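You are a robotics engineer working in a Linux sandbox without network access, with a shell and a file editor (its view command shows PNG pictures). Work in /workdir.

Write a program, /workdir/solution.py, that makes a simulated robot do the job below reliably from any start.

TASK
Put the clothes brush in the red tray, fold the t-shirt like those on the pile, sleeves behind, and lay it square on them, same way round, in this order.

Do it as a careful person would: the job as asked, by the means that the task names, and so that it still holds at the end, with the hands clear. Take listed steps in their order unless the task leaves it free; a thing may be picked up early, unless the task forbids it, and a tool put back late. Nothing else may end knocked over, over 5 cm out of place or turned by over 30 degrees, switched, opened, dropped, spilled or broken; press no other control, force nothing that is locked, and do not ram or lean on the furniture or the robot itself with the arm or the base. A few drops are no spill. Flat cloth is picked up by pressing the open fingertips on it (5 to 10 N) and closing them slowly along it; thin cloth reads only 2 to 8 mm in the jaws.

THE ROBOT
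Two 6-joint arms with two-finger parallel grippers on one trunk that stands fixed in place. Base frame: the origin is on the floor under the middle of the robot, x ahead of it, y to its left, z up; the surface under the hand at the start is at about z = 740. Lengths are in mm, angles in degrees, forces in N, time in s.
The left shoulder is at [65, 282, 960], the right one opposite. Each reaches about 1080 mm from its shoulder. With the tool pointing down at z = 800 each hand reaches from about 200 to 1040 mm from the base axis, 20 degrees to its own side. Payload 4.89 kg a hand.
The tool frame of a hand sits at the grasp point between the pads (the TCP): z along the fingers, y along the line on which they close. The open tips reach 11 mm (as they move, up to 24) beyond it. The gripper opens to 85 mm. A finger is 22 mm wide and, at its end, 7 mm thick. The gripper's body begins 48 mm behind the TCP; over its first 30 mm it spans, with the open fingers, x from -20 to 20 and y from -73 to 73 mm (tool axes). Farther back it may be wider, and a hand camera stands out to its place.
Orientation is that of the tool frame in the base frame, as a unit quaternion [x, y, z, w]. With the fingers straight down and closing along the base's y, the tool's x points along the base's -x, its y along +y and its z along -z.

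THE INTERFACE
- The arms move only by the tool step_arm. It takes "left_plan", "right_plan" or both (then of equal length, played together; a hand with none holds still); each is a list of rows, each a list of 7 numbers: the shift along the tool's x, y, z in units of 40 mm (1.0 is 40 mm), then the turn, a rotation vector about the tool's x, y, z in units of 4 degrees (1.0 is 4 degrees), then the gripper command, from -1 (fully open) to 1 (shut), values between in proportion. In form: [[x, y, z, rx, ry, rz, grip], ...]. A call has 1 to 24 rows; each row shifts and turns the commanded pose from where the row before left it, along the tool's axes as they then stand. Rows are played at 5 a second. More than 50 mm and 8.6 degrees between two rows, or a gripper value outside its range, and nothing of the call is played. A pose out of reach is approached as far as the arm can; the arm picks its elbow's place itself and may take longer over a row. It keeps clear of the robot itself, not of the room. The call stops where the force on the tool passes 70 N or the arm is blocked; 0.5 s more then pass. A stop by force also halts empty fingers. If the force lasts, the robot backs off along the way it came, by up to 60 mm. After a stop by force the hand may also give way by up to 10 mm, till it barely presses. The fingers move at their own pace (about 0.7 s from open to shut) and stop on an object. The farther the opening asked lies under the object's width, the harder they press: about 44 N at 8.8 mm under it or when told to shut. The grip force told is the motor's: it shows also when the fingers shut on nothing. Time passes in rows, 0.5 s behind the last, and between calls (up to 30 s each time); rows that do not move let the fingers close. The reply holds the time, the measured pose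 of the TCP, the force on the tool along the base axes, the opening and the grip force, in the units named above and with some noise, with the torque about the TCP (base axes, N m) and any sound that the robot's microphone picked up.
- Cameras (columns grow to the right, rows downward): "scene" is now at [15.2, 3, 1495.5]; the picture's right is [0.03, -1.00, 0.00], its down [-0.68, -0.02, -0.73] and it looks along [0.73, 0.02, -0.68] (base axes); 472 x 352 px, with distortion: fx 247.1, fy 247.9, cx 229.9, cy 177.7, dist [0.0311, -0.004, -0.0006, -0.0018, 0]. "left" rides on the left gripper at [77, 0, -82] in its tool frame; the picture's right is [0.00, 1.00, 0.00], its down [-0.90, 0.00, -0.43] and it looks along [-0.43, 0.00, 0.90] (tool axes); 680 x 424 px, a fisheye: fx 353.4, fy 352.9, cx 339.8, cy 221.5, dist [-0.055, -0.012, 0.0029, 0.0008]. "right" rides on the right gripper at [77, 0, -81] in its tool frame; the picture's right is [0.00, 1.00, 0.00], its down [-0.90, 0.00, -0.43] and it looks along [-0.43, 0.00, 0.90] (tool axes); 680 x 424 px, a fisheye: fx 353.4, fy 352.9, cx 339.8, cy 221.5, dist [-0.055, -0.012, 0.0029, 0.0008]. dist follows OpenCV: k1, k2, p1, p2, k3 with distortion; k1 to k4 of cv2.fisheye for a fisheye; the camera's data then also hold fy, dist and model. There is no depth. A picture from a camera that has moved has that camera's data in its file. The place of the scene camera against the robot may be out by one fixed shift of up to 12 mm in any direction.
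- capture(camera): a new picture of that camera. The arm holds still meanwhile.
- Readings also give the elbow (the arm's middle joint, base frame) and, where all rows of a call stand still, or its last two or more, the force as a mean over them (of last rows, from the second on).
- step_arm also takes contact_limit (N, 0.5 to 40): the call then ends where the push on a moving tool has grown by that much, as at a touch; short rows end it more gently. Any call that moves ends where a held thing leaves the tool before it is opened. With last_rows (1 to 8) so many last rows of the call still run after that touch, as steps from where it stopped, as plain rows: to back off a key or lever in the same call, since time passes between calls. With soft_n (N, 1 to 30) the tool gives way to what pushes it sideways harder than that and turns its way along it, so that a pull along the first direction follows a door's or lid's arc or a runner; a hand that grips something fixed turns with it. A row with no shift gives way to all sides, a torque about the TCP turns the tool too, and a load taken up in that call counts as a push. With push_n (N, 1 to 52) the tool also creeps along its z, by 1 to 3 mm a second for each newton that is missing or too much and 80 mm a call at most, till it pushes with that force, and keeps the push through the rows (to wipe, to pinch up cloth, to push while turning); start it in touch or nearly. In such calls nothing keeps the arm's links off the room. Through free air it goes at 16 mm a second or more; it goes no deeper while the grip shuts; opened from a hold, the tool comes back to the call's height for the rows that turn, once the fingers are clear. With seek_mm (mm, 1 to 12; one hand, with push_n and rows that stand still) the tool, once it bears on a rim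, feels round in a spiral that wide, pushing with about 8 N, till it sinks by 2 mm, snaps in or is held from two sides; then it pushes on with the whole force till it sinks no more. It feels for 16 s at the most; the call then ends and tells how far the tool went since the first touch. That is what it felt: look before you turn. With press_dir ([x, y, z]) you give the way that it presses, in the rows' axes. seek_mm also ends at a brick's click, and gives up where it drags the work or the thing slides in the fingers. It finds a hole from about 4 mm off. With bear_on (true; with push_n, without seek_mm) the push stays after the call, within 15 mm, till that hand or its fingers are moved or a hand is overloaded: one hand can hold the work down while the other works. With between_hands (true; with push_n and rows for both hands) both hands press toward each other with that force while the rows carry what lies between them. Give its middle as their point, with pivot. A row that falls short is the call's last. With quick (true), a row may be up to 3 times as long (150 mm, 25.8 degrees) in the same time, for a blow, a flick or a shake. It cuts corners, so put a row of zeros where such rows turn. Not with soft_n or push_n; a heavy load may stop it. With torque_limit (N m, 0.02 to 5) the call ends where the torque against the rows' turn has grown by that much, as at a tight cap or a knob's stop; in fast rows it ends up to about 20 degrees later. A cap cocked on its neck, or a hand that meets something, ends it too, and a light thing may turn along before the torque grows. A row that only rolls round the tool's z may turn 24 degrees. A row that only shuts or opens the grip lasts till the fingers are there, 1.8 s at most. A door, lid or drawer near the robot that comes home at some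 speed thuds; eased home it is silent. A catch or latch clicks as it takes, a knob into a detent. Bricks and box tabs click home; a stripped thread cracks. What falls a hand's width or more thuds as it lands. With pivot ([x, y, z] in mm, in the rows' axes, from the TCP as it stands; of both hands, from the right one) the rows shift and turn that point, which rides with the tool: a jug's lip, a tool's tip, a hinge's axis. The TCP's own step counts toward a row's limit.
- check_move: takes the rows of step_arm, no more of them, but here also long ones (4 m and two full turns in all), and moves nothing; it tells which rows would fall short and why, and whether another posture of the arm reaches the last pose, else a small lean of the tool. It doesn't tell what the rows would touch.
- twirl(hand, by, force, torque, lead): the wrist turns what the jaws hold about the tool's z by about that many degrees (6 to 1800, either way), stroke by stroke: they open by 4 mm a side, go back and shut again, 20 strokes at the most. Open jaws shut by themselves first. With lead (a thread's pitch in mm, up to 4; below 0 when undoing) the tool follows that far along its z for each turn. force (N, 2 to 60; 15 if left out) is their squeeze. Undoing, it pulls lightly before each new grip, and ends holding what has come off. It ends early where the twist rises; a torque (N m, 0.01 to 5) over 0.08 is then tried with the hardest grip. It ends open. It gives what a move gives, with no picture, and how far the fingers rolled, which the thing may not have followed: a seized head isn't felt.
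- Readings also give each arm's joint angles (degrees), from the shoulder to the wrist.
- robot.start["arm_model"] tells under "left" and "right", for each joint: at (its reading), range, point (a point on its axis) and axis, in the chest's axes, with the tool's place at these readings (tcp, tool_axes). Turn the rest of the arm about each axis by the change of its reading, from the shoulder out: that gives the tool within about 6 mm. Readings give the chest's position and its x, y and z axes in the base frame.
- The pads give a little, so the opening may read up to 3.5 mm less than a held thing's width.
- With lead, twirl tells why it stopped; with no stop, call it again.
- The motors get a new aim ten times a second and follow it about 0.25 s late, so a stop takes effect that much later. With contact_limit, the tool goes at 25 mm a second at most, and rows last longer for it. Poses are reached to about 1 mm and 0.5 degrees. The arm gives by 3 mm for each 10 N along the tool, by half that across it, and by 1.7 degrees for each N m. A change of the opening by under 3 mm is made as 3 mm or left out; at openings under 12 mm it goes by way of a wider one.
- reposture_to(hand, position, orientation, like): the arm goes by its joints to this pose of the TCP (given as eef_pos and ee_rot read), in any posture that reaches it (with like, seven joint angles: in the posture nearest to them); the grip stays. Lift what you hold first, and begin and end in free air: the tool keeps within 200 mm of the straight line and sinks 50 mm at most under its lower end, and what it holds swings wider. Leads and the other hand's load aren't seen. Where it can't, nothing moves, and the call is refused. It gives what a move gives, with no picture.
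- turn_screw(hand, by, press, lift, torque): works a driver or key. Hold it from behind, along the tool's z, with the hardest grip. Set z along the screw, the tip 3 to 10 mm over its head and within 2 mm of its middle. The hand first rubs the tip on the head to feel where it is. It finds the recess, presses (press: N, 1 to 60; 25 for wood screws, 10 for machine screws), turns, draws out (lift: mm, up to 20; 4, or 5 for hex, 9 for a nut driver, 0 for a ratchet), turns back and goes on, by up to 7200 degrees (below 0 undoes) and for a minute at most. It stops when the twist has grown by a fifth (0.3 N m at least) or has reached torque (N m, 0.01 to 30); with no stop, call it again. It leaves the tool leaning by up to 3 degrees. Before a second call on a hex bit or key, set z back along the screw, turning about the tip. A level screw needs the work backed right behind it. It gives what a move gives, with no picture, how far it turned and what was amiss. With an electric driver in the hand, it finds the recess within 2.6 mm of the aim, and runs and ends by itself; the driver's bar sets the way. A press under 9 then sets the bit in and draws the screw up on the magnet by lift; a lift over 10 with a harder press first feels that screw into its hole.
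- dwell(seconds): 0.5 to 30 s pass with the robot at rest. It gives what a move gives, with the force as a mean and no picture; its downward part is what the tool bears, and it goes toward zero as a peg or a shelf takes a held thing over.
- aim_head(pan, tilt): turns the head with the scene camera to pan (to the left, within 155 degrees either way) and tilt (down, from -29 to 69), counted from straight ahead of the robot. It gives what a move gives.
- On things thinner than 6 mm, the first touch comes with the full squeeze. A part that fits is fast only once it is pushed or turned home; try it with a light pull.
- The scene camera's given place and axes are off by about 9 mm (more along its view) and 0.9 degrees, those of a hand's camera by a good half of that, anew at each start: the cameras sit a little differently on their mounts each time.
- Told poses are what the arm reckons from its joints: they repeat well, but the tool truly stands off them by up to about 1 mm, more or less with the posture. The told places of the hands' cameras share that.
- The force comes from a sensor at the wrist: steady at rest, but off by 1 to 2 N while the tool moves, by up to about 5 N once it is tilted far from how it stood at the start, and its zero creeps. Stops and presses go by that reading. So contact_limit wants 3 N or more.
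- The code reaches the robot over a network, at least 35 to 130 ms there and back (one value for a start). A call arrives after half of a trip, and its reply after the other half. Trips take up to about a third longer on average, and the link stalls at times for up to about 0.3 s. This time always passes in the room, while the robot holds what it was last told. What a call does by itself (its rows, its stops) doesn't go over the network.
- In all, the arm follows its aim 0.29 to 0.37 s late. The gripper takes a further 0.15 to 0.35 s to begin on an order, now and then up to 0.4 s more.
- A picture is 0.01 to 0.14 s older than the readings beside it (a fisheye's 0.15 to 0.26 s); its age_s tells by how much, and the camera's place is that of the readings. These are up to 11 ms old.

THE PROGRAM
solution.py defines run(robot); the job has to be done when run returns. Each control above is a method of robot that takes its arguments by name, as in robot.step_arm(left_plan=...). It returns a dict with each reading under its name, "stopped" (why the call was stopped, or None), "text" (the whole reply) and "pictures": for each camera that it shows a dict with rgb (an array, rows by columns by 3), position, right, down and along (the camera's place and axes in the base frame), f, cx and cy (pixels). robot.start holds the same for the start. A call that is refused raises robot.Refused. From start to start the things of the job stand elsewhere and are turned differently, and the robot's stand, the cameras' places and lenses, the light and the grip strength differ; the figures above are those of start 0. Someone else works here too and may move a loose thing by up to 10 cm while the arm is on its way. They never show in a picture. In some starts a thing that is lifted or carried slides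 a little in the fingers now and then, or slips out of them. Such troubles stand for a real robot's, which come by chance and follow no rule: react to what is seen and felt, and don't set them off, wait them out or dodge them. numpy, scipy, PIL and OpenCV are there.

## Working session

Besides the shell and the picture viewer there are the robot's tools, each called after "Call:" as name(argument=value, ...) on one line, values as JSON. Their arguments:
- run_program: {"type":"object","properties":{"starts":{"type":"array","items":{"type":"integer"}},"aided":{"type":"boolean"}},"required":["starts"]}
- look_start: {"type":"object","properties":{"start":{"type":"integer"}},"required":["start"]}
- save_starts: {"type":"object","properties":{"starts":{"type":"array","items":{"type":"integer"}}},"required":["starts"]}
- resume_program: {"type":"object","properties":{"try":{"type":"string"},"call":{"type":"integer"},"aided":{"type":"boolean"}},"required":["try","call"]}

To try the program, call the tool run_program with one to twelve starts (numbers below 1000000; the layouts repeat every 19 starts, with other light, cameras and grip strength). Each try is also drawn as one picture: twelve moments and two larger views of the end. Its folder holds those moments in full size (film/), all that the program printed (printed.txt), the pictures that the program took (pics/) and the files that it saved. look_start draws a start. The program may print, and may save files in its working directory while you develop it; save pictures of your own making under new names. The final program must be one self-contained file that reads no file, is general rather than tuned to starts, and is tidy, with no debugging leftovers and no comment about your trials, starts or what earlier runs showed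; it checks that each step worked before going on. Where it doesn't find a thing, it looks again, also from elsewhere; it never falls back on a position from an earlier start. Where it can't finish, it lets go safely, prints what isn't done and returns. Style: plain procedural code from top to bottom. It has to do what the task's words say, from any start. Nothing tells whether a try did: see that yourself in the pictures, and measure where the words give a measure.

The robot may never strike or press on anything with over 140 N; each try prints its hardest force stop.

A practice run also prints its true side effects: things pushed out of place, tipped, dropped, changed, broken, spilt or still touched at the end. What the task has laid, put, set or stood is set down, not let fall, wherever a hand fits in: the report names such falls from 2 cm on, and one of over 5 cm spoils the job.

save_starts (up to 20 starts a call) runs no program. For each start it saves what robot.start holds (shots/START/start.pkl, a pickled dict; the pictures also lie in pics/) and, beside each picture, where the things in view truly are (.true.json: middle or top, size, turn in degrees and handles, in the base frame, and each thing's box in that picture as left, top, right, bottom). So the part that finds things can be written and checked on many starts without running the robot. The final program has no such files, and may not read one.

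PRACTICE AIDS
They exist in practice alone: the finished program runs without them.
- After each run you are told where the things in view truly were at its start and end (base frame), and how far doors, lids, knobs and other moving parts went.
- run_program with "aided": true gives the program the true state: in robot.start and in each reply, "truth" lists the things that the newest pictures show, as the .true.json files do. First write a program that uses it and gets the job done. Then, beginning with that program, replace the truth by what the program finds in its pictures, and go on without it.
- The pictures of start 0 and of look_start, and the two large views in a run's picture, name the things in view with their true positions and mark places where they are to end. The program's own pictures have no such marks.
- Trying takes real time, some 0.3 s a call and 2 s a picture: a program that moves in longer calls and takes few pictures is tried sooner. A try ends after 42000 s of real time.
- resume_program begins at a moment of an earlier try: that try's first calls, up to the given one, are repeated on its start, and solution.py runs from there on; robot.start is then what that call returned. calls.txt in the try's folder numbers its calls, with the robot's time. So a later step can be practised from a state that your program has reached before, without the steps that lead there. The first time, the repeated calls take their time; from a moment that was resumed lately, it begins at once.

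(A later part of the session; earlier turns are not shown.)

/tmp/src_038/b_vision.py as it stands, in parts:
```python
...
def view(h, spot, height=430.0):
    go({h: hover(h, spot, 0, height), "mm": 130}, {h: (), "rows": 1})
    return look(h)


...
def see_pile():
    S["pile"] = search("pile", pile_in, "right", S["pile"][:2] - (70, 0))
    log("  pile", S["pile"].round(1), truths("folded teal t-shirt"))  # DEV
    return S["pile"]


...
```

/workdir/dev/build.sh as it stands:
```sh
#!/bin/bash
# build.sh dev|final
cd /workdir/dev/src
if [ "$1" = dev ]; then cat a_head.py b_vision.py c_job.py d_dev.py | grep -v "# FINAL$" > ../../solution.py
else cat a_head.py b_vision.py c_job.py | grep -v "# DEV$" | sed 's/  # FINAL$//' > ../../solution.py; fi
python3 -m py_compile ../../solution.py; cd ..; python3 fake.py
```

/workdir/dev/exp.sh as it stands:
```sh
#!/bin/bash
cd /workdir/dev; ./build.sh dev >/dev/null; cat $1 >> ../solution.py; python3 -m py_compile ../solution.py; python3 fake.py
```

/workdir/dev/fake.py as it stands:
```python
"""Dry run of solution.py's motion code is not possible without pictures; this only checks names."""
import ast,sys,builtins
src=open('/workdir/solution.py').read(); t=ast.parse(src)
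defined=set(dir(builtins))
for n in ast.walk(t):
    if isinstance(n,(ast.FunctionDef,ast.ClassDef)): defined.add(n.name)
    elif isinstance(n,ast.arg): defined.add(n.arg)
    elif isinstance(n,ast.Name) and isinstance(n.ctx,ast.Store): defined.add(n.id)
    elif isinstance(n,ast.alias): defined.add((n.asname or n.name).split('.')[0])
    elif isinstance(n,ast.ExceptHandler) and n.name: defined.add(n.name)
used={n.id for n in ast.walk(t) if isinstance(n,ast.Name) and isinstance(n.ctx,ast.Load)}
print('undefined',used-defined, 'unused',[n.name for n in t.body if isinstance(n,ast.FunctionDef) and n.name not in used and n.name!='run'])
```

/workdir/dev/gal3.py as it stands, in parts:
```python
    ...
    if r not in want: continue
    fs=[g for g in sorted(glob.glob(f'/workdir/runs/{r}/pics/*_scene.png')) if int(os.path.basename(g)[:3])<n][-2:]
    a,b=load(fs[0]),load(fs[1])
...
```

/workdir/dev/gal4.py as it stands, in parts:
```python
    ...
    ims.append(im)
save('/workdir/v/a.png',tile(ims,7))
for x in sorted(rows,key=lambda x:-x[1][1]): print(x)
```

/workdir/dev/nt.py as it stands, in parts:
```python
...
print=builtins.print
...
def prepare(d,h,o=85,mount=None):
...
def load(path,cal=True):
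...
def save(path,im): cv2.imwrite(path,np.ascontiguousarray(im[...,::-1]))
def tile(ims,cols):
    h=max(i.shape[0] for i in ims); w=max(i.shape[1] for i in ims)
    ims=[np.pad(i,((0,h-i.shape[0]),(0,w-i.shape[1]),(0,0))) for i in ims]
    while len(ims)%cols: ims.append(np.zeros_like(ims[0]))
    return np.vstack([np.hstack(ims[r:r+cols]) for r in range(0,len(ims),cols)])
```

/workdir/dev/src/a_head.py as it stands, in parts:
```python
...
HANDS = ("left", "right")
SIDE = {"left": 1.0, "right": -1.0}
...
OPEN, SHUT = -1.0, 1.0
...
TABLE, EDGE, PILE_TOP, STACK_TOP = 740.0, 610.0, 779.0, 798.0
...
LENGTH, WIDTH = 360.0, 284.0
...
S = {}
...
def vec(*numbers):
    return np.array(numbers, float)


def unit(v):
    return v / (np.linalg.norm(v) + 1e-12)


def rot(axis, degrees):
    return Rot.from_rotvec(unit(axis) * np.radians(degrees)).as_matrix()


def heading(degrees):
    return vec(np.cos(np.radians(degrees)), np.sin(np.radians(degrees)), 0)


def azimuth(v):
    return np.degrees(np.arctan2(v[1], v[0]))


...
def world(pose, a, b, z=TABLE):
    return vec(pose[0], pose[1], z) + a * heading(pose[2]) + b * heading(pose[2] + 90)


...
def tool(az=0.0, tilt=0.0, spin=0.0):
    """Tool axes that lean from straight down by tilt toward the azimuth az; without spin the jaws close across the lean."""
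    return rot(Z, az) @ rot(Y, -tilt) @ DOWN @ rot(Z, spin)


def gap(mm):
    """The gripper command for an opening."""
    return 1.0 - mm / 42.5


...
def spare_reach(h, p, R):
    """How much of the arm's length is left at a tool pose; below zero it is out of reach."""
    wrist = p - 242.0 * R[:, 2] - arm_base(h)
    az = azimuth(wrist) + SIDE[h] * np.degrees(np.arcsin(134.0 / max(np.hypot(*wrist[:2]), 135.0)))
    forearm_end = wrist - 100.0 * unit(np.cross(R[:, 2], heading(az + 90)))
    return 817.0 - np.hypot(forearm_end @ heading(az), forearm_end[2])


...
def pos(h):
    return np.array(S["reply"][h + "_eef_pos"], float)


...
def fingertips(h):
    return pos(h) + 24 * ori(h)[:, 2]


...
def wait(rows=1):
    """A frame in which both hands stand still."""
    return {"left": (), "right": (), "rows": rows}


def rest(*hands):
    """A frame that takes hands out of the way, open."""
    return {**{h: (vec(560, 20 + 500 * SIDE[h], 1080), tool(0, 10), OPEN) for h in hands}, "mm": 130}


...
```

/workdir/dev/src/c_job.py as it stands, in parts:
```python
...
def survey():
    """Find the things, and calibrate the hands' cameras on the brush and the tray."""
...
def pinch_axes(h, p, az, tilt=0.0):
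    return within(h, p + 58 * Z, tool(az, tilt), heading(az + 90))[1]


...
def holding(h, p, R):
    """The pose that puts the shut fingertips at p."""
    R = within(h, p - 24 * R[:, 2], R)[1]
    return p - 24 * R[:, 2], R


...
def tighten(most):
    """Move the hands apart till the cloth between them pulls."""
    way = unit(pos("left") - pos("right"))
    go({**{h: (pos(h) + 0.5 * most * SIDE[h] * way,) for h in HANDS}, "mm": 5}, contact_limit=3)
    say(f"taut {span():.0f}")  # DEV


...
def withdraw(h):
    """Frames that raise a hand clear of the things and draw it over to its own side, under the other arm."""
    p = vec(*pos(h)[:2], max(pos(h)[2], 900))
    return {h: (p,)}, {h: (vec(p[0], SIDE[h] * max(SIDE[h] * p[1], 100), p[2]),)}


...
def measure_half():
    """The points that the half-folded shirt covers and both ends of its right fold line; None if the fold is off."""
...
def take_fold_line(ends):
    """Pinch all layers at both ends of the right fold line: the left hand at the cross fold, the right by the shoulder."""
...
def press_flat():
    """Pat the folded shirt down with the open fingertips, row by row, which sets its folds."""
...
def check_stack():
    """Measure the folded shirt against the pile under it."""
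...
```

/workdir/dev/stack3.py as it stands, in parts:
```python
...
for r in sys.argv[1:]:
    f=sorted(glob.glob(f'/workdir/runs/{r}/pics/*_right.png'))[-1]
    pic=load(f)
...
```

```bash
cd /workdir/dev; cat > rec.py <<'EOF'
"""Recover the program's state before take_fold_line from the saved pictures of a final run."""
import sys,pickle
src=open('nt.py').read(); exec(src)
run,half_n=sys.argv[1],int(sys.argv[2])
fs=[f for f in sorted(glob.glob(f'/workdir/runs/{run}/pics/*.png')) if '/000_' not in f]
queue=list(fs)
def go(*a,**k): pass
def look(camera):
    f=queue.pop(0); assert camera in f,(camera,f)
    d=json.load(open(f[:-4]+'.json')); d['rgb']=cv2.imread(f)[...,::-1].copy()
    return prepare(d,camera,85,S['mount'].get(camera))
survey()
queue=[f for f in fs if int(os.path.basename(f)[:3])>=half_n]
P,ends=measure_half()
home=see_pile(); pile=see_pile()
builtins.print(dict(mount={k:v.round(3).tolist() for k,v in S['mount'].items()},pile=pile.round(2).tolist(),home=home.round(2).tolist(),ends={k:v.round(2).tolist() for k,v in ends.items()}))
EOF
ls ../runs/041_start208/pics/*.png | tail -10 | xargs -n1 basename | tr '\n' ' '; sed -n '100,118p' ../runs/041_start208/calls.txt; python3 rec.py 041_start207 284 | tail -4; sed -n '248,262p' ../runs/041_start207/calls.txt
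```

```text
109_left.png 110_right.png 121_left.png 124_right.png 130_right.png 153_right.png 166_right.png 169_left.png 177_left.png 179_left.png 100 175.0 s step_arm
101 175.1 s capture
102 177.8 s step_arm
103 181.5 s step_arm
104 182.6 s step_arm
105 185.0 s step_arm
106 185.0 s capture
107 186.9 s step_arm
108 189.3 s step_arm
109 197.4 s step_arm
110 200.1 s step_arm
111 201.6 s step_arm
112 204.5 s step_arm
113 208.1 s step_arm
114 211.2 s step_arm
115 213.5 s step_arm
116 216.6 s step_arm
117 222.1 s step_arm
118 223.6 s step_arm
  half: chest [128.  -5.] 0.7 skew -0.7 length 353.0 extent [-148. -297.] [202. 294.]
  pile [ 923.1 -374.7    8.2] []
  pile [ 731.8 -259.7    7.1] []
{'mount': {'right': [-3.125, -1.152, 9.058, 0.078, 0.512, 0.234], 'left': [-1.473, -0.793, 16.669, -0.355, 0.38, -0.215]}, 'pile': [731.76, -259.68, 7.09], 'home': [923.12, -374.73, 8.21], 'ends': {'left': [640.79, 72.3, 740.0], 'right': [882.14, 58.53, 740.0]}}
248 549.7 s step_arm
249 549.8 s capture
250 552.6 s step_arm
251 556.5 s step_arm
252 557.4 s step_arm
253 559.9 s step_arm
254 560.0 s capture
255 562.1 s step_arm
256 563.7 s step_arm
257 571.8 s step_arm
258 575.5 s step_arm
259 577.1 s step_arm
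260 581.1 s step_arm
261 585.1 s step_arm
262 588.3 s step_arm
```

```bash
cd /workdir/dev; python3 rec.py 041_start208 121 | tail -1; cat > x6.py <<'EOF'


STATES = {
 560: {'mount': {'right': [-3.125, -1.152, 9.058, 0.078, 0.512, 0.234], 'left': [-1.473, -0.793, 16.669, -0.355, 0.38, -0.215]}, 'pile': [731.76, -259.68, 7.09], 'ends': {'left': [640.79, 72.3, 740.0], 'right': [882.14, 58.53, 740.0]}},
}
FURTHER = 0


def peek(tag):
    look("scene"); look("right"); tr(tag); say(tag)


def fold_sides():
    def at(pose, b, z, mm):
        axes = {"left": tool(pose[2], 10), "right": rot(heading(pose[2]), 15) @ tool(pose[2])}
        return {**{h: holding(h, world(pose, middle - SIDE[h] * length / 2, b - 3 * SIDE[h], z), axes[h]) for h in HANDS}, "mm": mm}

    pile, middle = S["pile"], -27 + FURTHER / 2
    line = fingertips("right") - fingertips("left")
    length = np.linalg.norm(line) - 5
    lying = vec(*(fingertips("left") + line / 2 - middle * unit(line))[:2], azimuth(line))
    go(at(lying, 10, TABLE + 150, 50), at(lying, -40, TABLE + 420, 70), at(vec(750, -50, -10), 0, PILE_TOP + 550, 70))
    tighten(50)
    length = np.linalg.norm(fingertips("left") - fingertips("right")) - 11
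    peek("line")
    go(at(pile, -76, PILE_TOP + 545, 40), wait(4))
    peek("over")
    for path in (((-72, 499, 20), (78, 372, 40)), ((194, 253, 30),), ((80, 168, 35),), ((-25, 90, 35),), ((13 - WIDTH / 2, 12, 35),)):
        go(*[at(pile, b, PILE_TOP + height, mm) for b, height, mm in path])
        peek("zig")
    out = heading(pile[2] - 90)
    go({**{h: (pos(h) + 14 * out, None, gap(40)) for h in HANDS}, "rows": 3},
       {**{h: (pos(h) + 20 * out + 70 * Z,) for h in HANDS}, "mm": 35}, {"right": (pos("right") + 260 * Z,)})
    go(*withdraw("left"), rest("left"))


def run(robot):
    st = STATES[min(STATES, key=lambda t: abs(t - robot.start["clock"]))]
    S.update(robot=robot, reply=robot.start, grip={h: OPEN for h in HANDS}, mount={k: vec(*v) for k, v in st["mount"].items()}, pile=vec(*st["pile"]))
    ends = {k: vec(*v) for k, v in st["ends"].items()}
    ends["right"] = ends["right"] + FURTHER * unit(ends["right"] - ends["left"])
    try:
        take_fold_line(ends)
        fold_sides()
        view("right", S["pile"][:2] - (70, 0)); tr("unpressed")
        press_flat()
        check_stack()
    except Trouble as t:
        print("trouble", t)
EOF
./exp.sh x6.py
```

```text
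{'mount': {'right': [0.404, -1.056, 3.627, 0.344, -0.056, -0.191], 'left': [1.258, -4.281, -2.595, 0.012, 0.307, -0.478]}, 'pile': [731.79, -236.29, -9.38], 'home': [852.97, -417.6, -9.27], 'ends': {'left': [640.64, 76.48, 740.0], 'right': [879.86, 62.75, 740.0]}}
undefined set() unused []
```

Call:
resume_program(try="041_start207", call=254, aided=true)

```text
start 207: the program ran to its end; ended at 629 s after 37 calls; force stops 0; side effects: tee pile was pushed out of place; tee caddy was pushed out of place; picture: runs/042_start207/film.png
truly, at the start (base frame, mm): clothes brush middle [912.0, -358.0, 795.0], turned -68.0 degrees; tee caddy top [829.0, 437.0, 744.0], turned -92.0 degrees; teal t-shirt middle [893.0, -12.0, 784.0], its own corners (two of the hem, then the upper outer ends) [[885.0, 82.0, 743.0], [911.0, -23.0, 742.0], [767.0, 68.0, 752.0], [952.0, 57.0, 741.0]], the middle of its top edge [861.0, -121.0, 744.0], 12% lying open; red tray middle [829.0, 437.0, 757.0], turned -92.0 degrees
truly, at the end (base frame, mm): clothes brush middle [738.0, 890.0, 760.0], turned -81.0 degrees; tee caddy top [739.0, 881.0, 744.0], turned -80.0 degrees; teal t-shirt middle [714.0, -267.0, 790.0], its own corners (two of the hem, then the upper outer ends) [[836.0, -193.0, 781.0], [863.0, -285.0, 781.0], [752.0, -214.0, 802.0], [763.0, -288.0, 780.0]], the middle of its top edge [881.0, -228.0, 781.0], 28% lying open; folded teal t-shirt middle [732.0, -263.0, 769.0], turned -82.0 degrees; folded teal t-shirt middle [729.0, -256.0, 750.0], turned -85.0 degrees
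The shirt lies folded on the pile: 2 mm off centre, -0 degrees askew, edges up to 8 mm out.
```

```bash
cd /workdir/dev; cp final_040.py ../solution.py; cut -c1-230 ../runs/042_start207/log.txt | grep -v rows; ls ../runs/042_start207/pics/*.png | xargs -n1 basename | tr '\n' ' '; cat > zig.py <<'EOF'
import sys
from nt import *
r=sys.argv[1]
fs=sorted(glob.glob(f'/workdir/runs/{r}/pics/*_right.png'))[-9:]
ims=[]
for f in fs:
    im=cv2.imread(f)[::-1,::-1,::-1][:, 110:570]
    im=np.clip(im*1.5,0,255).astype(np.uint8)
    cv2.putText(im,os.path.basename(f),(3,12),0,0.45,(255,255,0),1); ims.append(im)
save('/workdir/v/a.png',tile(ims,3))
fs=sorted(glob.glob(f'/workdir/runs/{r}/pics/*_scene.png'))[-7:]
ims=[]
for f in fs:
    im=cv2.imread(f)[...,::-1][30:230,220:380]
    im=cv2.resize(np.clip(im*1.5,0,255).astype(np.uint8),None,fx=2.4,fy=2.4,interpolation=cv2.INTER_CUBIC)
    cv2.putText(im,os.path.basename(f),(3,12),0,0.45,(255,255,0),1); ims.append(im)
save('/workdir/v/b.png',tile(ims,4))
EOF
python3 zig.py 042_start207
```

```text
  pinch {'left': (array([641.,  72., 740.]), -3), 'right': (array([882.,  59., 740.]), -3)}
[pinched] clock 568.4 | l [636.3, 71.8, 769.7] F [1.9, -0.1, 8.5] o 6.5 | r [879.8, 59.9, 770.1] F [-2.1, -1.7, 6.7] o 5.9 
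[taut 252] clock 573.6 | l [593.9, -25.9, 1346.4] F [2.3, 0.4, -1.7] o 5.9 | r [841.1, -73.9, 1342.2] F [-5.3, -2.0, 1.3] o 5.6 stopped in row 4 (left hand): the force on the tool changed by as much as was asked; the commanded pos
  truth line H1 H2 S1 S2 [[884, -93, 946], [886, -80, 1240], [777, -73, 1139], [784, -7, 841]] neck [914, -55, 1195] open 0.07 top 1346.0 corners [[933, -60, 1117], [929, -49, 1274], [604, 17, 950], [579, -59, 1256]]
[line] clock 573.6 | l [593.9, -25.9, 1346.4] F [2.3, 0.4, -1.7] o 5.9 | r [841.1, -73.9, 1342.2] F [-5.3, -2.0, 1.3] o 5.6 stopped in row 4 (left hand): the force on the tool changed by as much as was asked; the commanded pose no
  truth over H1 H2 S1 S2 [[874, -329, 942], [873, -333, 1240], [762, -364, 1143], [755, -287, 838]] neck [891, -297, 1192] open 0.08 top 1345.0 corners [[600, -420, 1281], [911, -295, 1115], [905, -289, 1272], [571, -319, 947]]
[over] clock 577.8 | l [577.3, -342.7, 1336.9] F [4.5, 2.4, -2.7] o 5.6 | r [824.0, -328.4, 1344.8] F [-2.8, -1.9, 0.6] o 5.6 
  truth zig H1 H2 S1 S2 [[837, -191, 783], [836, -152, 1058], [749, -200, 961], [764, -289, 780]] neck [850, -120, 1015] open 0.1 top 1170.0 corners [[559, -243, 1084], [872, -165, 1135], [852, -101, 936], [549, -201, 1149]]
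[zig] clock 581.1 | l [569.3, -204.0, 1174.9] F [1.0, 0.4, -1.8] o 5.6 | r [814.9, -174.6, 1172.8] F [-0.4, 0.3, -1.3] o 5.6 
  truth zig H1 H2 S1 S2 [[837, -190, 781], [824, -47, 939], [740, -101, 845], [764, -289, 780]] neck [839, -24, 894] open 0.19 top 1052.0 corners [[639, -269, 786], [835, -203, 791], [858, -3, 970], [534, -85, 1030]]
[zig] clock 583.3 | l [555.5, -89.0, 1056.1] F [1.2, 0.2, -1.0] o 5.6 | r [802.7, -58.9, 1056.0] F [-0.6, 0.0, -1.1] o 5.6 
  truth zig H1 H2 S1 S2 [[837, -190, 781], [830, -143, 855], [746, -138, 791], [764, -289, 780]] neck [843, -112, 815] open 0.17 top 966.0 corners [[560, -236, 877], [871, -163, 930], [855, -54, 764], [543, -95, 770]]
[zig] clock 586.1 | l [571.2, -201.2, 969.2] F [0.8, 0.4, -1.4] o 5.6 | r [816.0, -171.6, 969.6] F [-0.5, 0.6, -0.8] o 5.6 
  truth zig H1 H2 S1 S2 [[837, -191, 781], [848, -221, 797], [749, -145, 791], [764, -289, 780]] neck [861, -152, 791] open 0.21 top 888.0 corners [[567, -316, 868], [885, -263, 852], [864, -76, 762], [542, -114, 772]]
[zig] clock 588.1 | l [583.0, -306.4, 892.0] F [0.6, 0.9, -1.8] o 5.6 | r [829.9, -275.8, 893.1] F [-0.4, 1.0, -0.4] o 5.6 
  truth zig H1 H2 S1 S2 [[837, -193, 781], [862, -284, 781], [752, -212, 808], [764, -289, 780]] neck [872, -228, 781] open 0.26 top 830.0 corners [[579, -418, 794], [898, -360, 788], [831, -116, 805], [543, -172, 802]]
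[zig] clock 589.9 | l [591.8, -403.3, 816.3] F [1.0, 4.4, 4.7] o 5.6 | r [842.2, -378.4, 814.8] F [-0.1, 2.5, 3.6] o 5.9 
  truth unpressed H1 H2 S1 S2 [[837, -193, 781], [863, -286, 781], [752, -214, 808], [764, -289, 780]] neck [874, -229, 781] open 0.27 top 830.0 corners [[580, -424, 789], [899, -364, 785], [831, -118, 806], [543, -172, 803]]
  truth stack H1 H2 S1 S2 [[836, -193, 781], [863, -285, 781], [752, -214, 802], [763, -288, 780]] neck [881, -228, 781] open 0.28 top 820.0 corners [[580, -424, 787], [900, -365, 784], [877, -147, 781], [543, -167, 798]]
  dots 5 (705-265j) scale 0.96 error 2.1
  stack: left 134.0 142.0 right 142.0 150.0 near 182.0 184.0 far 158.0 shift [-0. -2.] turn -0.0
>> The shirt lies folded on the pile: 2 mm off centre, -0 degrees askew, edges up to 8 mm out.
298_right.png 305_scene.png 306_right.png 308_scene.png 309_right.png 311_scene.png 312_right.png 314_scene.png 315_right.png 317_scene.png 318_right.png 320_scene.png 321_right.png 323_scene.png 324_right.png 328_right.png 337_right.png 
```

View /workdir/v/a.png

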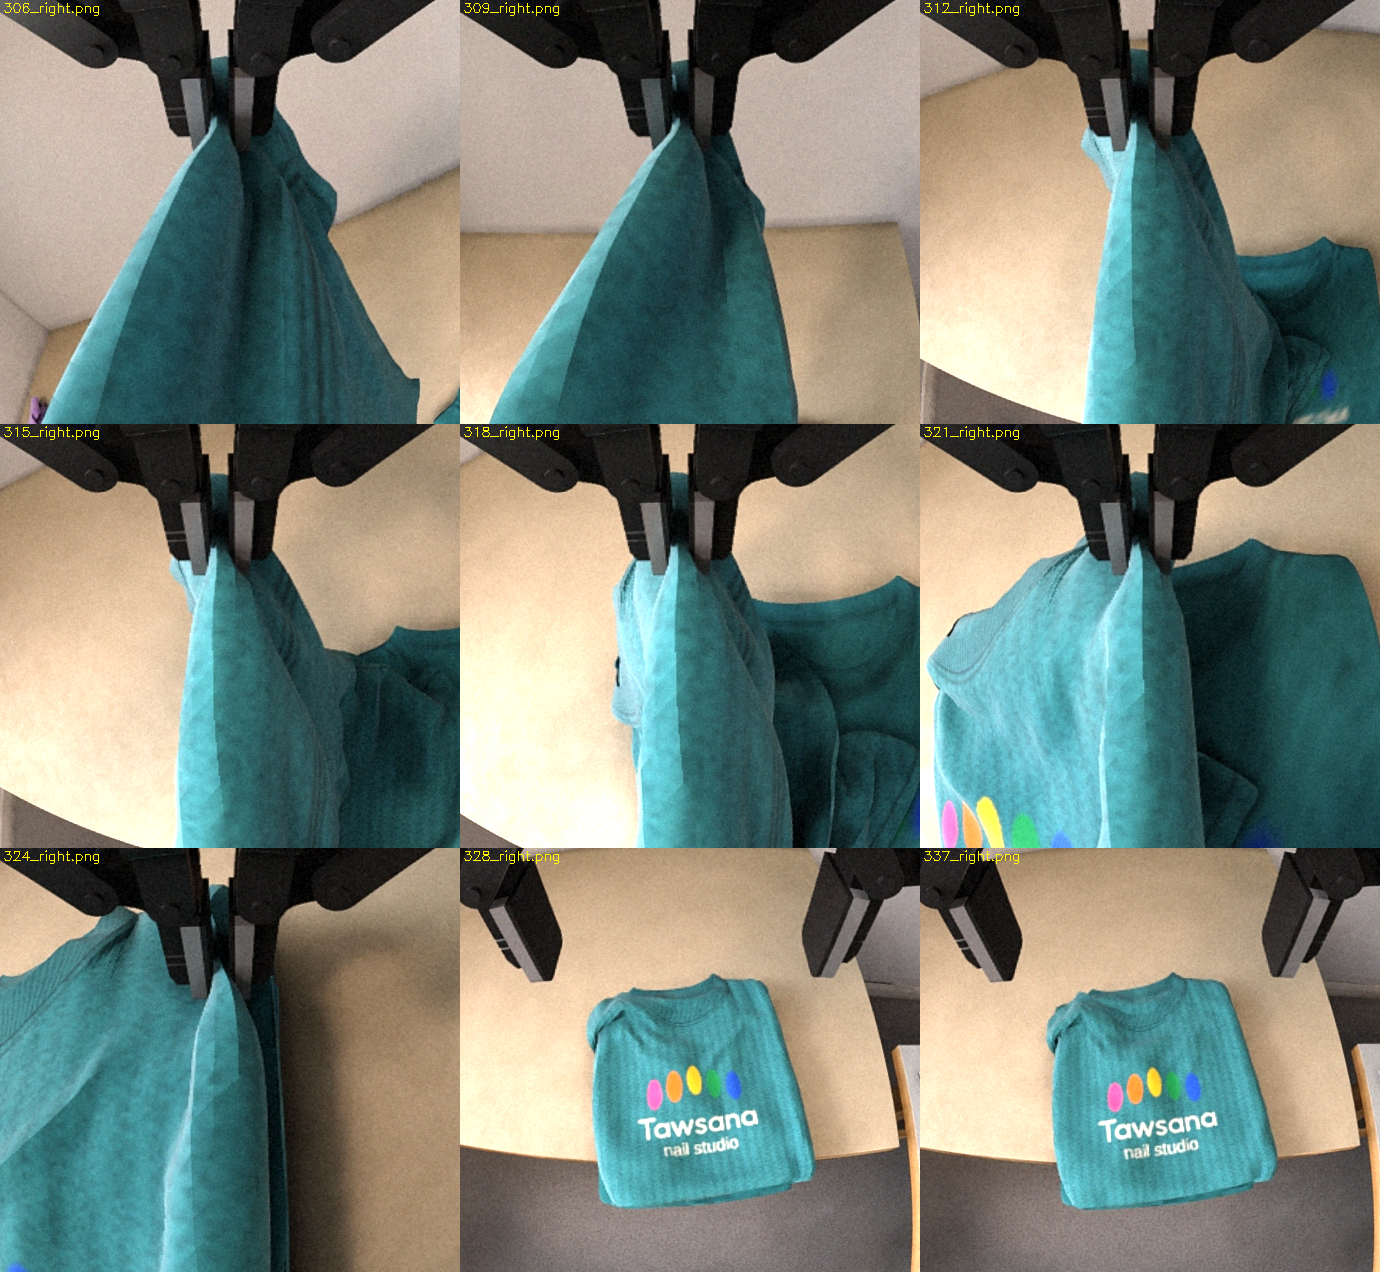

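View /workdir/v/b.png

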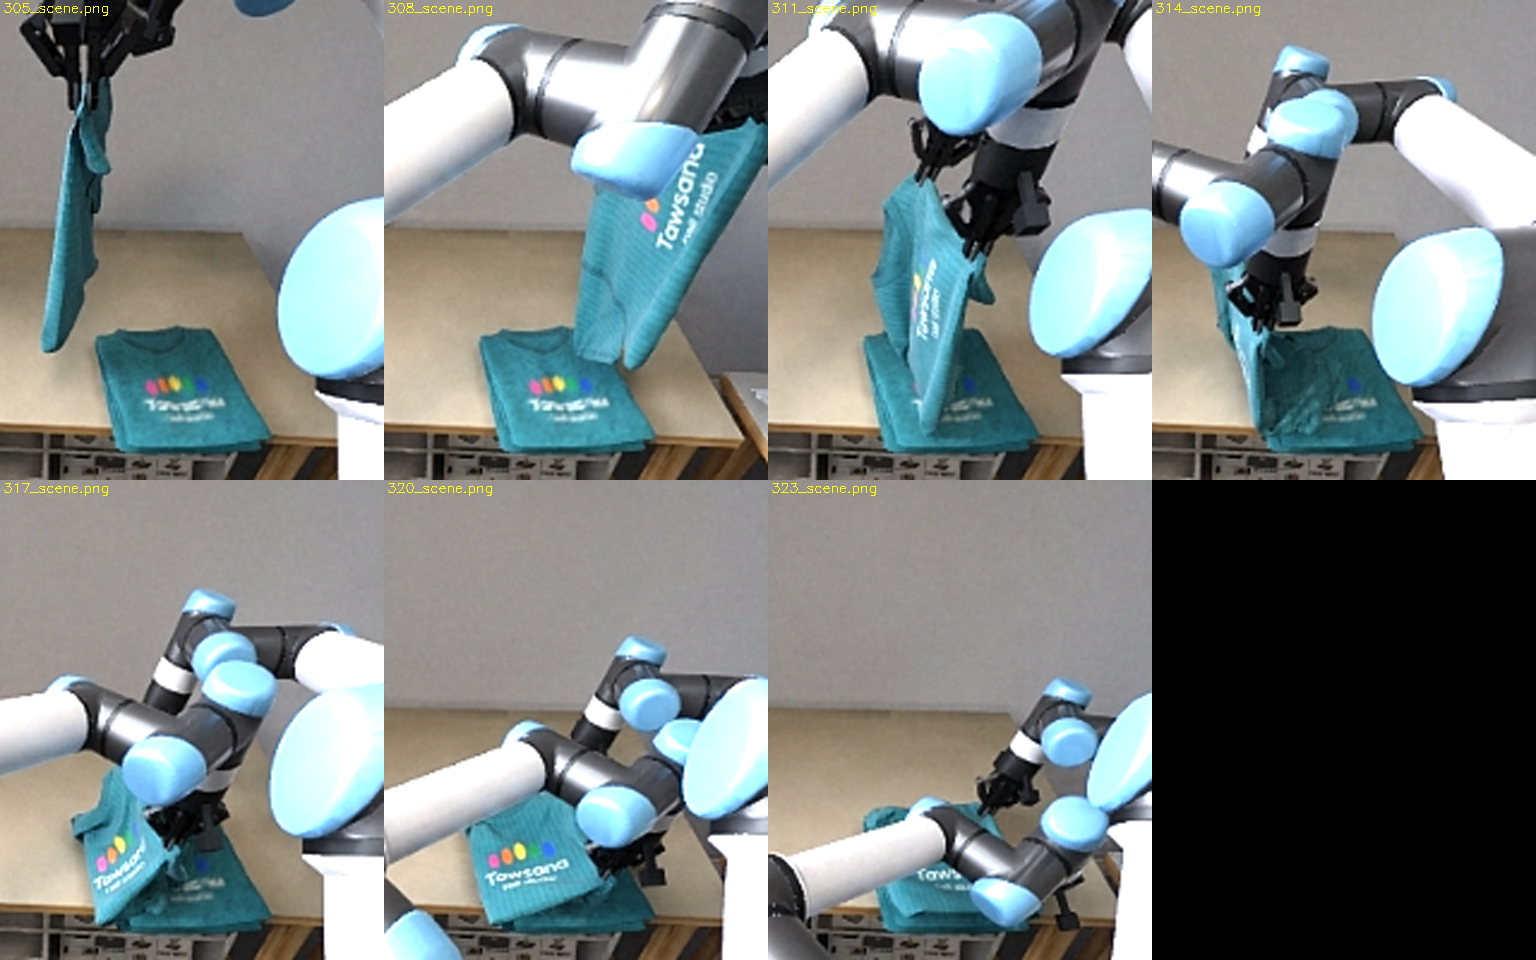

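```bash
cd /workdir/dev; sed -i 's/^FURTHER = .*/FURTHER = 28/' x6.py; ./exp.sh x6.py
```

```text
undefined set() unused []
```

Call:
resume_program(try="041_start207", call=254, aided=true)

```text
start 207: the program ran to its end; ended at 631 s after 37 calls; force stops 0; side effects: tee pile was pushed out of place; tee caddy was pushed out of place; picture: runs/043_start207/film.png
truly, at the start (base frame, mm): clothes brush middle [912.0, -358.0, 795.0], turned -68.0 degrees; tee caddy top [829.0, 437.0, 744.0], turned -92.0 degrees; teal t-shirt middle [893.0, -12.0, 784.0], its own corners (two of the hem, then the upper outer ends) [[885.0, 82.0, 743.0], [911.0, -23.0, 742.0], [767.0, 68.0, 752.0], [952.0, 57.0, 741.0]], the middle of its top edge [861.0, -121.0, 744.0], 12% lying open; red tray middle [829.0, 437.0, 757.0], turned -92.0 degrees
truly, at the end (base frame, mm): clothes brush middle [738.0, 890.0, 760.0], turned -81.0 degrees; tee caddy top [739.0, 881.0, 744.0], turned -80.0 degrees; teal t-shirt middle [717.0, -264.0, 789.0], its own corners (two of the hem, then the upper outer ends) [[860.0, -205.0, 781.0], [866.0, -296.0, 781.0], [755.0, -212.0, 789.0], [771.0, -298.0, 780.0]], the middle of its top edge [889.0, -238.0, 781.0], 29% lying open; folded teal t-shirt middle [732.0, -263.0, 769.0], turned -82.0 degrees; folded teal t-shirt middle [729.0, -256.0, 750.0], turned -85.0 degrees
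The shirt lies folded on the pile: 2 mm off centre, 0 degrees askew, edges up to 6 mm out.
```

```bash
cd /workdir/dev; cp final_040.py ../solution.py; R=$(ls ../runs | tail -1); cut -c1-200 ../runs/$R/log.txt | grep -v "rows\|^\[zig"; python3 zig.py $R; cat > duo.py <<'EOF'
import sys
from nt import *
ims=[]
for r in sys.argv[1:]:
    fs=sorted(glob.glob(f'/workdir/runs/{r}/pics/*_scene.png'))
    row=[cv2.resize(cv2.imread(f)[...,::-1][30:230,220:380],None,fx=1.8,fy=1.8,interpolation=cv2.INTER_CUBIC) for f in (fs[-6],fs[-5],fs[-3])]
    for f in sorted(glob.glob(f'/workdir/runs/{r}/pics/*_right.png'))[-2:]:
        row.append(cv2.resize(cv2.imread(f)[::-1,::-1,::-1][110:380,220:480],None,fx=360/270,fy=360/270,interpolation=cv2.INTER_CUBIC))
    im=np.clip(np.hstack(row)*1.5,0,255).astype(np.uint8)
    cv2.putText(im,r,(3,12),0,0.45,(255,255,0),1); ims.append(im)
save('/workdir/v/a.png',tile(ims,1))
EOF
python3 duo.py 042_start207 $R
```

```text
  pinch {'left': (array([641.,  72., 740.]), -3), 'right': (array([910.,  57., 740.]), -3)}
[pinched] clock 571.7 | l [637.9, 71.5, 769.8] F [2.1, -0.5, 8.4] o 8.1 | r [907.7, 59.1, 770.4] F [-1.8, -1.0, 6.8] o 6.5 
[taut 283] clock 577.0 | l [593.4, -23.6, 1346.5] F [2.7, 0.5, -1.6] o 7.1 | r [870.8, -79.2, 1339.6] F [-4.5, -2.0, 0.7] o 5.9 stopped in row 5 (left hand): the force on the tool changed by as much a
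  truth line H1 H2 S1 S2 [[882, -99, 948], [890, -72, 1239], [776, -70, 1136], [791, -16, 839]] neck [916, -61, 1198] open 0.07 top 1341.0 corners [[936, -65, 1120], [934, -61, 1277], [598, 19, 947], 
[line] clock 577.0 | l [593.4, -23.6, 1346.5] F [2.7, 0.5, -1.6] o 7.1 | r [870.8, -79.2, 1339.6] F [-4.5, -2.0, 0.7] o 5.9 stopped in row 5 (left hand): the force on the tool changed by as much as wa
  truth over H1 H2 S1 S2 [[881, -333, 943], [876, -329, 1242], [764, -360, 1140], [772, -298, 837]] neck [896, -305, 1199] open 0.07 top 1347.0 corners [[590, -415, 1273], [918, -302, 1121], [918, -30
[over] clock 581.4 | l [576.1, -343.7, 1337.7] F [3.8, 2.5, -2.6] o 6.8 | r [852.4, -325.5, 1347.1] F [-2.8, -1.7, 0.1] o 5.9 
  truth zig H1 H2 S1 S2 [[860, -202, 782], [856, -187, 1074], [756, -219, 966], [770, -299, 780]] neck [875, -146, 1022] open 0.1 top 1171.0 corners [[561, -245, 1088], [860, -202, 782], [888, -133, 1
  truth zig H1 H2 S1 S2 [[860, -202, 781], [841, -74, 961], [745, -107, 853], [770, -299, 781]] neck [847, -21, 905] open 0.19 top 1056.0 corners [[635, -257, 787], [860, -202, 781], [866, -9, 982], [
  truth zig H1 H2 S1 S2 [[860, -202, 781], [855, -180, 876], [754, -153, 796], [770, -299, 781]] neck [864, -113, 829] open 0.18 top 971.0 corners [[560, -240, 882], [860, -202, 781], [862, -53, 748],
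  truth zig H1 H2 S1 S2 [[860, -202, 782], [862, -265, 795], [755, -160, 792], [770, -299, 781]] neck [870, -157, 795] open 0.22 top 893.0 corners [[568, -318, 833], [875, -282, 836], [869, -63, 763],
  truth zig H1 H2 S1 S2 [[860, -205, 781], [866, -295, 784], [754, -210, 789], [770, -300, 780]] neck [885, -237, 781] open 0.28 top 817.0 corners [[569, -413, 795], [900, -365, 784], [852, -103, 799]
  truth unpressed H1 H2 S1 S2 [[860, -205, 781], [866, -296, 783], [754, -212, 789], [770, -300, 780]] neck [886, -238, 781] open 0.29 top 817.0 corners [[571, -419, 797], [900, -371, 785], [853, -105
  truth stack H1 H2 S1 S2 [[860, -205, 781], [866, -296, 781], [755, -212, 789], [771, -298, 780]] neck [889, -238, 781] open 0.29 top 811.0 corners [[578, -424, 787], [892, -384, 793], [854, -98, 793
  dots 5 (703-265j) scale 0.99 error 0.6
  stack: left 142.0 144.0 right 144.0 148.0 near 182.0 184.0 far 160.0 shift [-2. -2.] turn 0.5
>> The shirt lies folded on the pile: 2 mm off centre, 0 degrees askew, edges up to 6 mm out.
```

View /workdir/v/a.png

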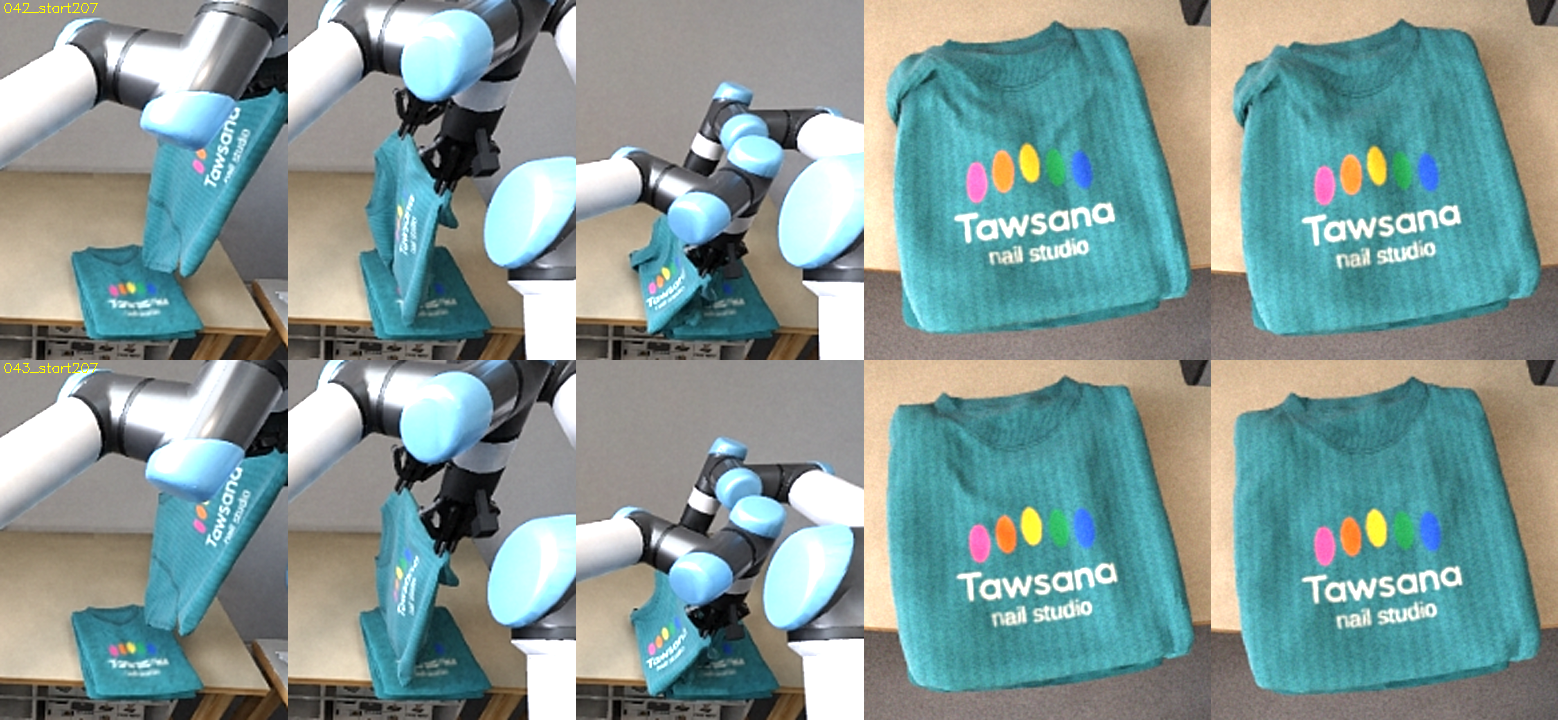

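```bash
cd /workdir/dev; python3 - <<'EOF'
exec(open('nt.py').read())
for x,y in ((880,60),(898,58),(910,57),(925,57),(935,70),(945,80)):
    R=pinch_axes('right',vec(x,y,740),-3)
    builtins.print(x,y,round(np.degrees(np.arccos(-R[2,2]))), round(spare_reach('right',vec(x,y,798),R)))
EOF
python3 - <<'EOF'
s=open('/workdir/dev/x6.py').read()
s=s.replace("STATES = {\n","STATES = {\n 185: {'mount': {'right': [0.404, -1.056, 3.627, 0.344, -0.056, -0.191], 'left': [1.258, -4.281, -2.595, 0.012, 0.307, -0.478]}, 'pile': [731.79, -236.29, -9.38], 'ends': {'left': [640.64, 76.48, 740.0], 'right': [879.86, 62.75, 740.0]}},\n")
open('/workdir/dev/x6.py','w').write(s)
EOF
./exp.sh x6.py
```

```text
880 60 12 15
898 58 18 19
910 57 20 16
925 57 26 19
935 70 32 18
945 80 38 15
undefined set() unused []
```

Call:
resume_program(try="041_start208", call=106, aided=true)

```text
start 208: the program ran to its end; ended at 259 s after 37 calls; force stops 0; side effects: tee pile was pushed out of place; tee caddy was pushed out of place; picture: runs/044_start208/film.png
truly, at the start (base frame, mm): clothes brush middle [851.0, -396.0, 795.0], turned -85.0 degrees; tee caddy top [785.0, 425.0, 744.0], turned -116.0 degrees; teal t-shirt middle [893.0, -12.0, 784.0], its own corners (two of the hem, then the upper outer ends) [[885.0, 82.0, 743.0], [911.0, -23.0, 742.0], [767.0, 68.0, 752.0], [952.0, 57.0, 741.0]], the middle of its top edge [861.0, -121.0, 744.0], 12% lying open; red tray middle [785.0, 425.0, 757.0], turned -116.0 degrees
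truly, at the end (base frame, mm): clothes brush middle [741.0, 886.0, 760.0], turned -80.0 degrees; tee caddy top [741.0, 880.0, 744.0], turned -80.0 degrees; teal t-shirt middle [717.0, -234.0, 789.0], its own corners (two of the hem, then the upper outer ends) [[871.0, -209.0, 781.0], [855.0, -307.0, 781.0], [776.0, -191.0, 789.0], [765.0, -289.0, 780.0]], the middle of its top edge [892.0, -270.0, 781.0], 29% lying open; folded teal t-shirt middle [737.0, -238.0, 769.0], turned -99.0 degrees; folded teal t-shirt middle [732.0, -231.0, 750.0], turned -102.0 degrees
The shirt lies folded on the pile: 2 mm off centre, 0 degrees askew, edges up to 4 mm out.
```

```bash
cd /workdir/dev; cp final_040.py ../solution.py; R=$(ls ../runs | tail -1); cut -c1-200 ../runs/$R/log.txt | grep -v "rows\|^\[zig\|truth zig"; python3 duo.py $R
```

```text
  pinch {'left': (array([641.,  76., 740.]), -3), 'right': (array([908.,  61., 740.]), -3)}
[pinched] clock 198.2 | l [634.3, 76.5, 770.2] F [-0.9, -1.0, 7.3] o 7.6 | r [902.6, 62.2, 770.3] F [-0.8, 0.4, 7.5] o 6.4 
[taut 278] clock 203.2 | l [592.9, -23.0, 1348.5] F [1.6, -0.5, 0.6] o 6.4 | r [865.3, -76.3, 1342.3] F [-0.2, 1.9, -0.8] o 6.0 stopped in row 4 (left hand): the force on the tool changed by as much a
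  truth line H1 H2 S1 S2 [[886, -93, 960], [890, -69, 1242], [778, -74, 1134], [801, -31, 850]] neck [918, -61, 1215] open 0.08 top 1348.0 corners [[940, -61, 1137], [940, -61, 1137], [599, 18, 964], 
[line] clock 203.2 | l [592.9, -23.0, 1348.5] F [1.6, -0.5, 0.6] o 6.4 | r [865.3, -76.3, 1342.3] F [-0.2, 1.9, -0.8] o 6.0 stopped in row 4 (left hand): the force on the tool changed by as much as wa
  truth over H1 H2 S1 S2 [[849, -340, 952], [852, -337, 1239], [736, -343, 1132], [755, -292, 845]] neck [879, -324, 1208] open 0.07 top 1344.0 corners [[561, -356, 1272], [898, -326, 1287], [900, -32
[over] clock 207.2 | l [558.1, -280.0, 1341.8] F [-0.2, 0.2, 1.2] o 6.4 | r [830.0, -336.2, 1344.3] F [0.5, 1.3, -0.5] o 6.0 
  truth unpressed H1 H2 S1 S2 [[871, -209, 781], [855, -308, 781], [776, -191, 789], [762, -288, 780]] neck [892, -272, 781] open 0.29 top 823.0 corners [[857, -400, 797], [898, -115, 789], [575, -94,
  truth stack H1 H2 S1 S2 [[871, -209, 781], [855, -307, 781], [776, -191, 789], [765, -289, 780]] neck [892, -270, 781] open 0.29 top 814.0 corners [[858, -400, 794], [899, -114, 789], [576, -91, 806
  dots 5 (705-234j) scale 1.01 error 0.8
  stack: left 140.0 144.0 right 142.0 146.0 near 182.0 184.0 far 162.0 shift [-0. -2.] turn 0.2
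>> The shirt lies folded on the pile: 2 mm off centre, 0 degrees askew, edges up to 4 mm out.
```

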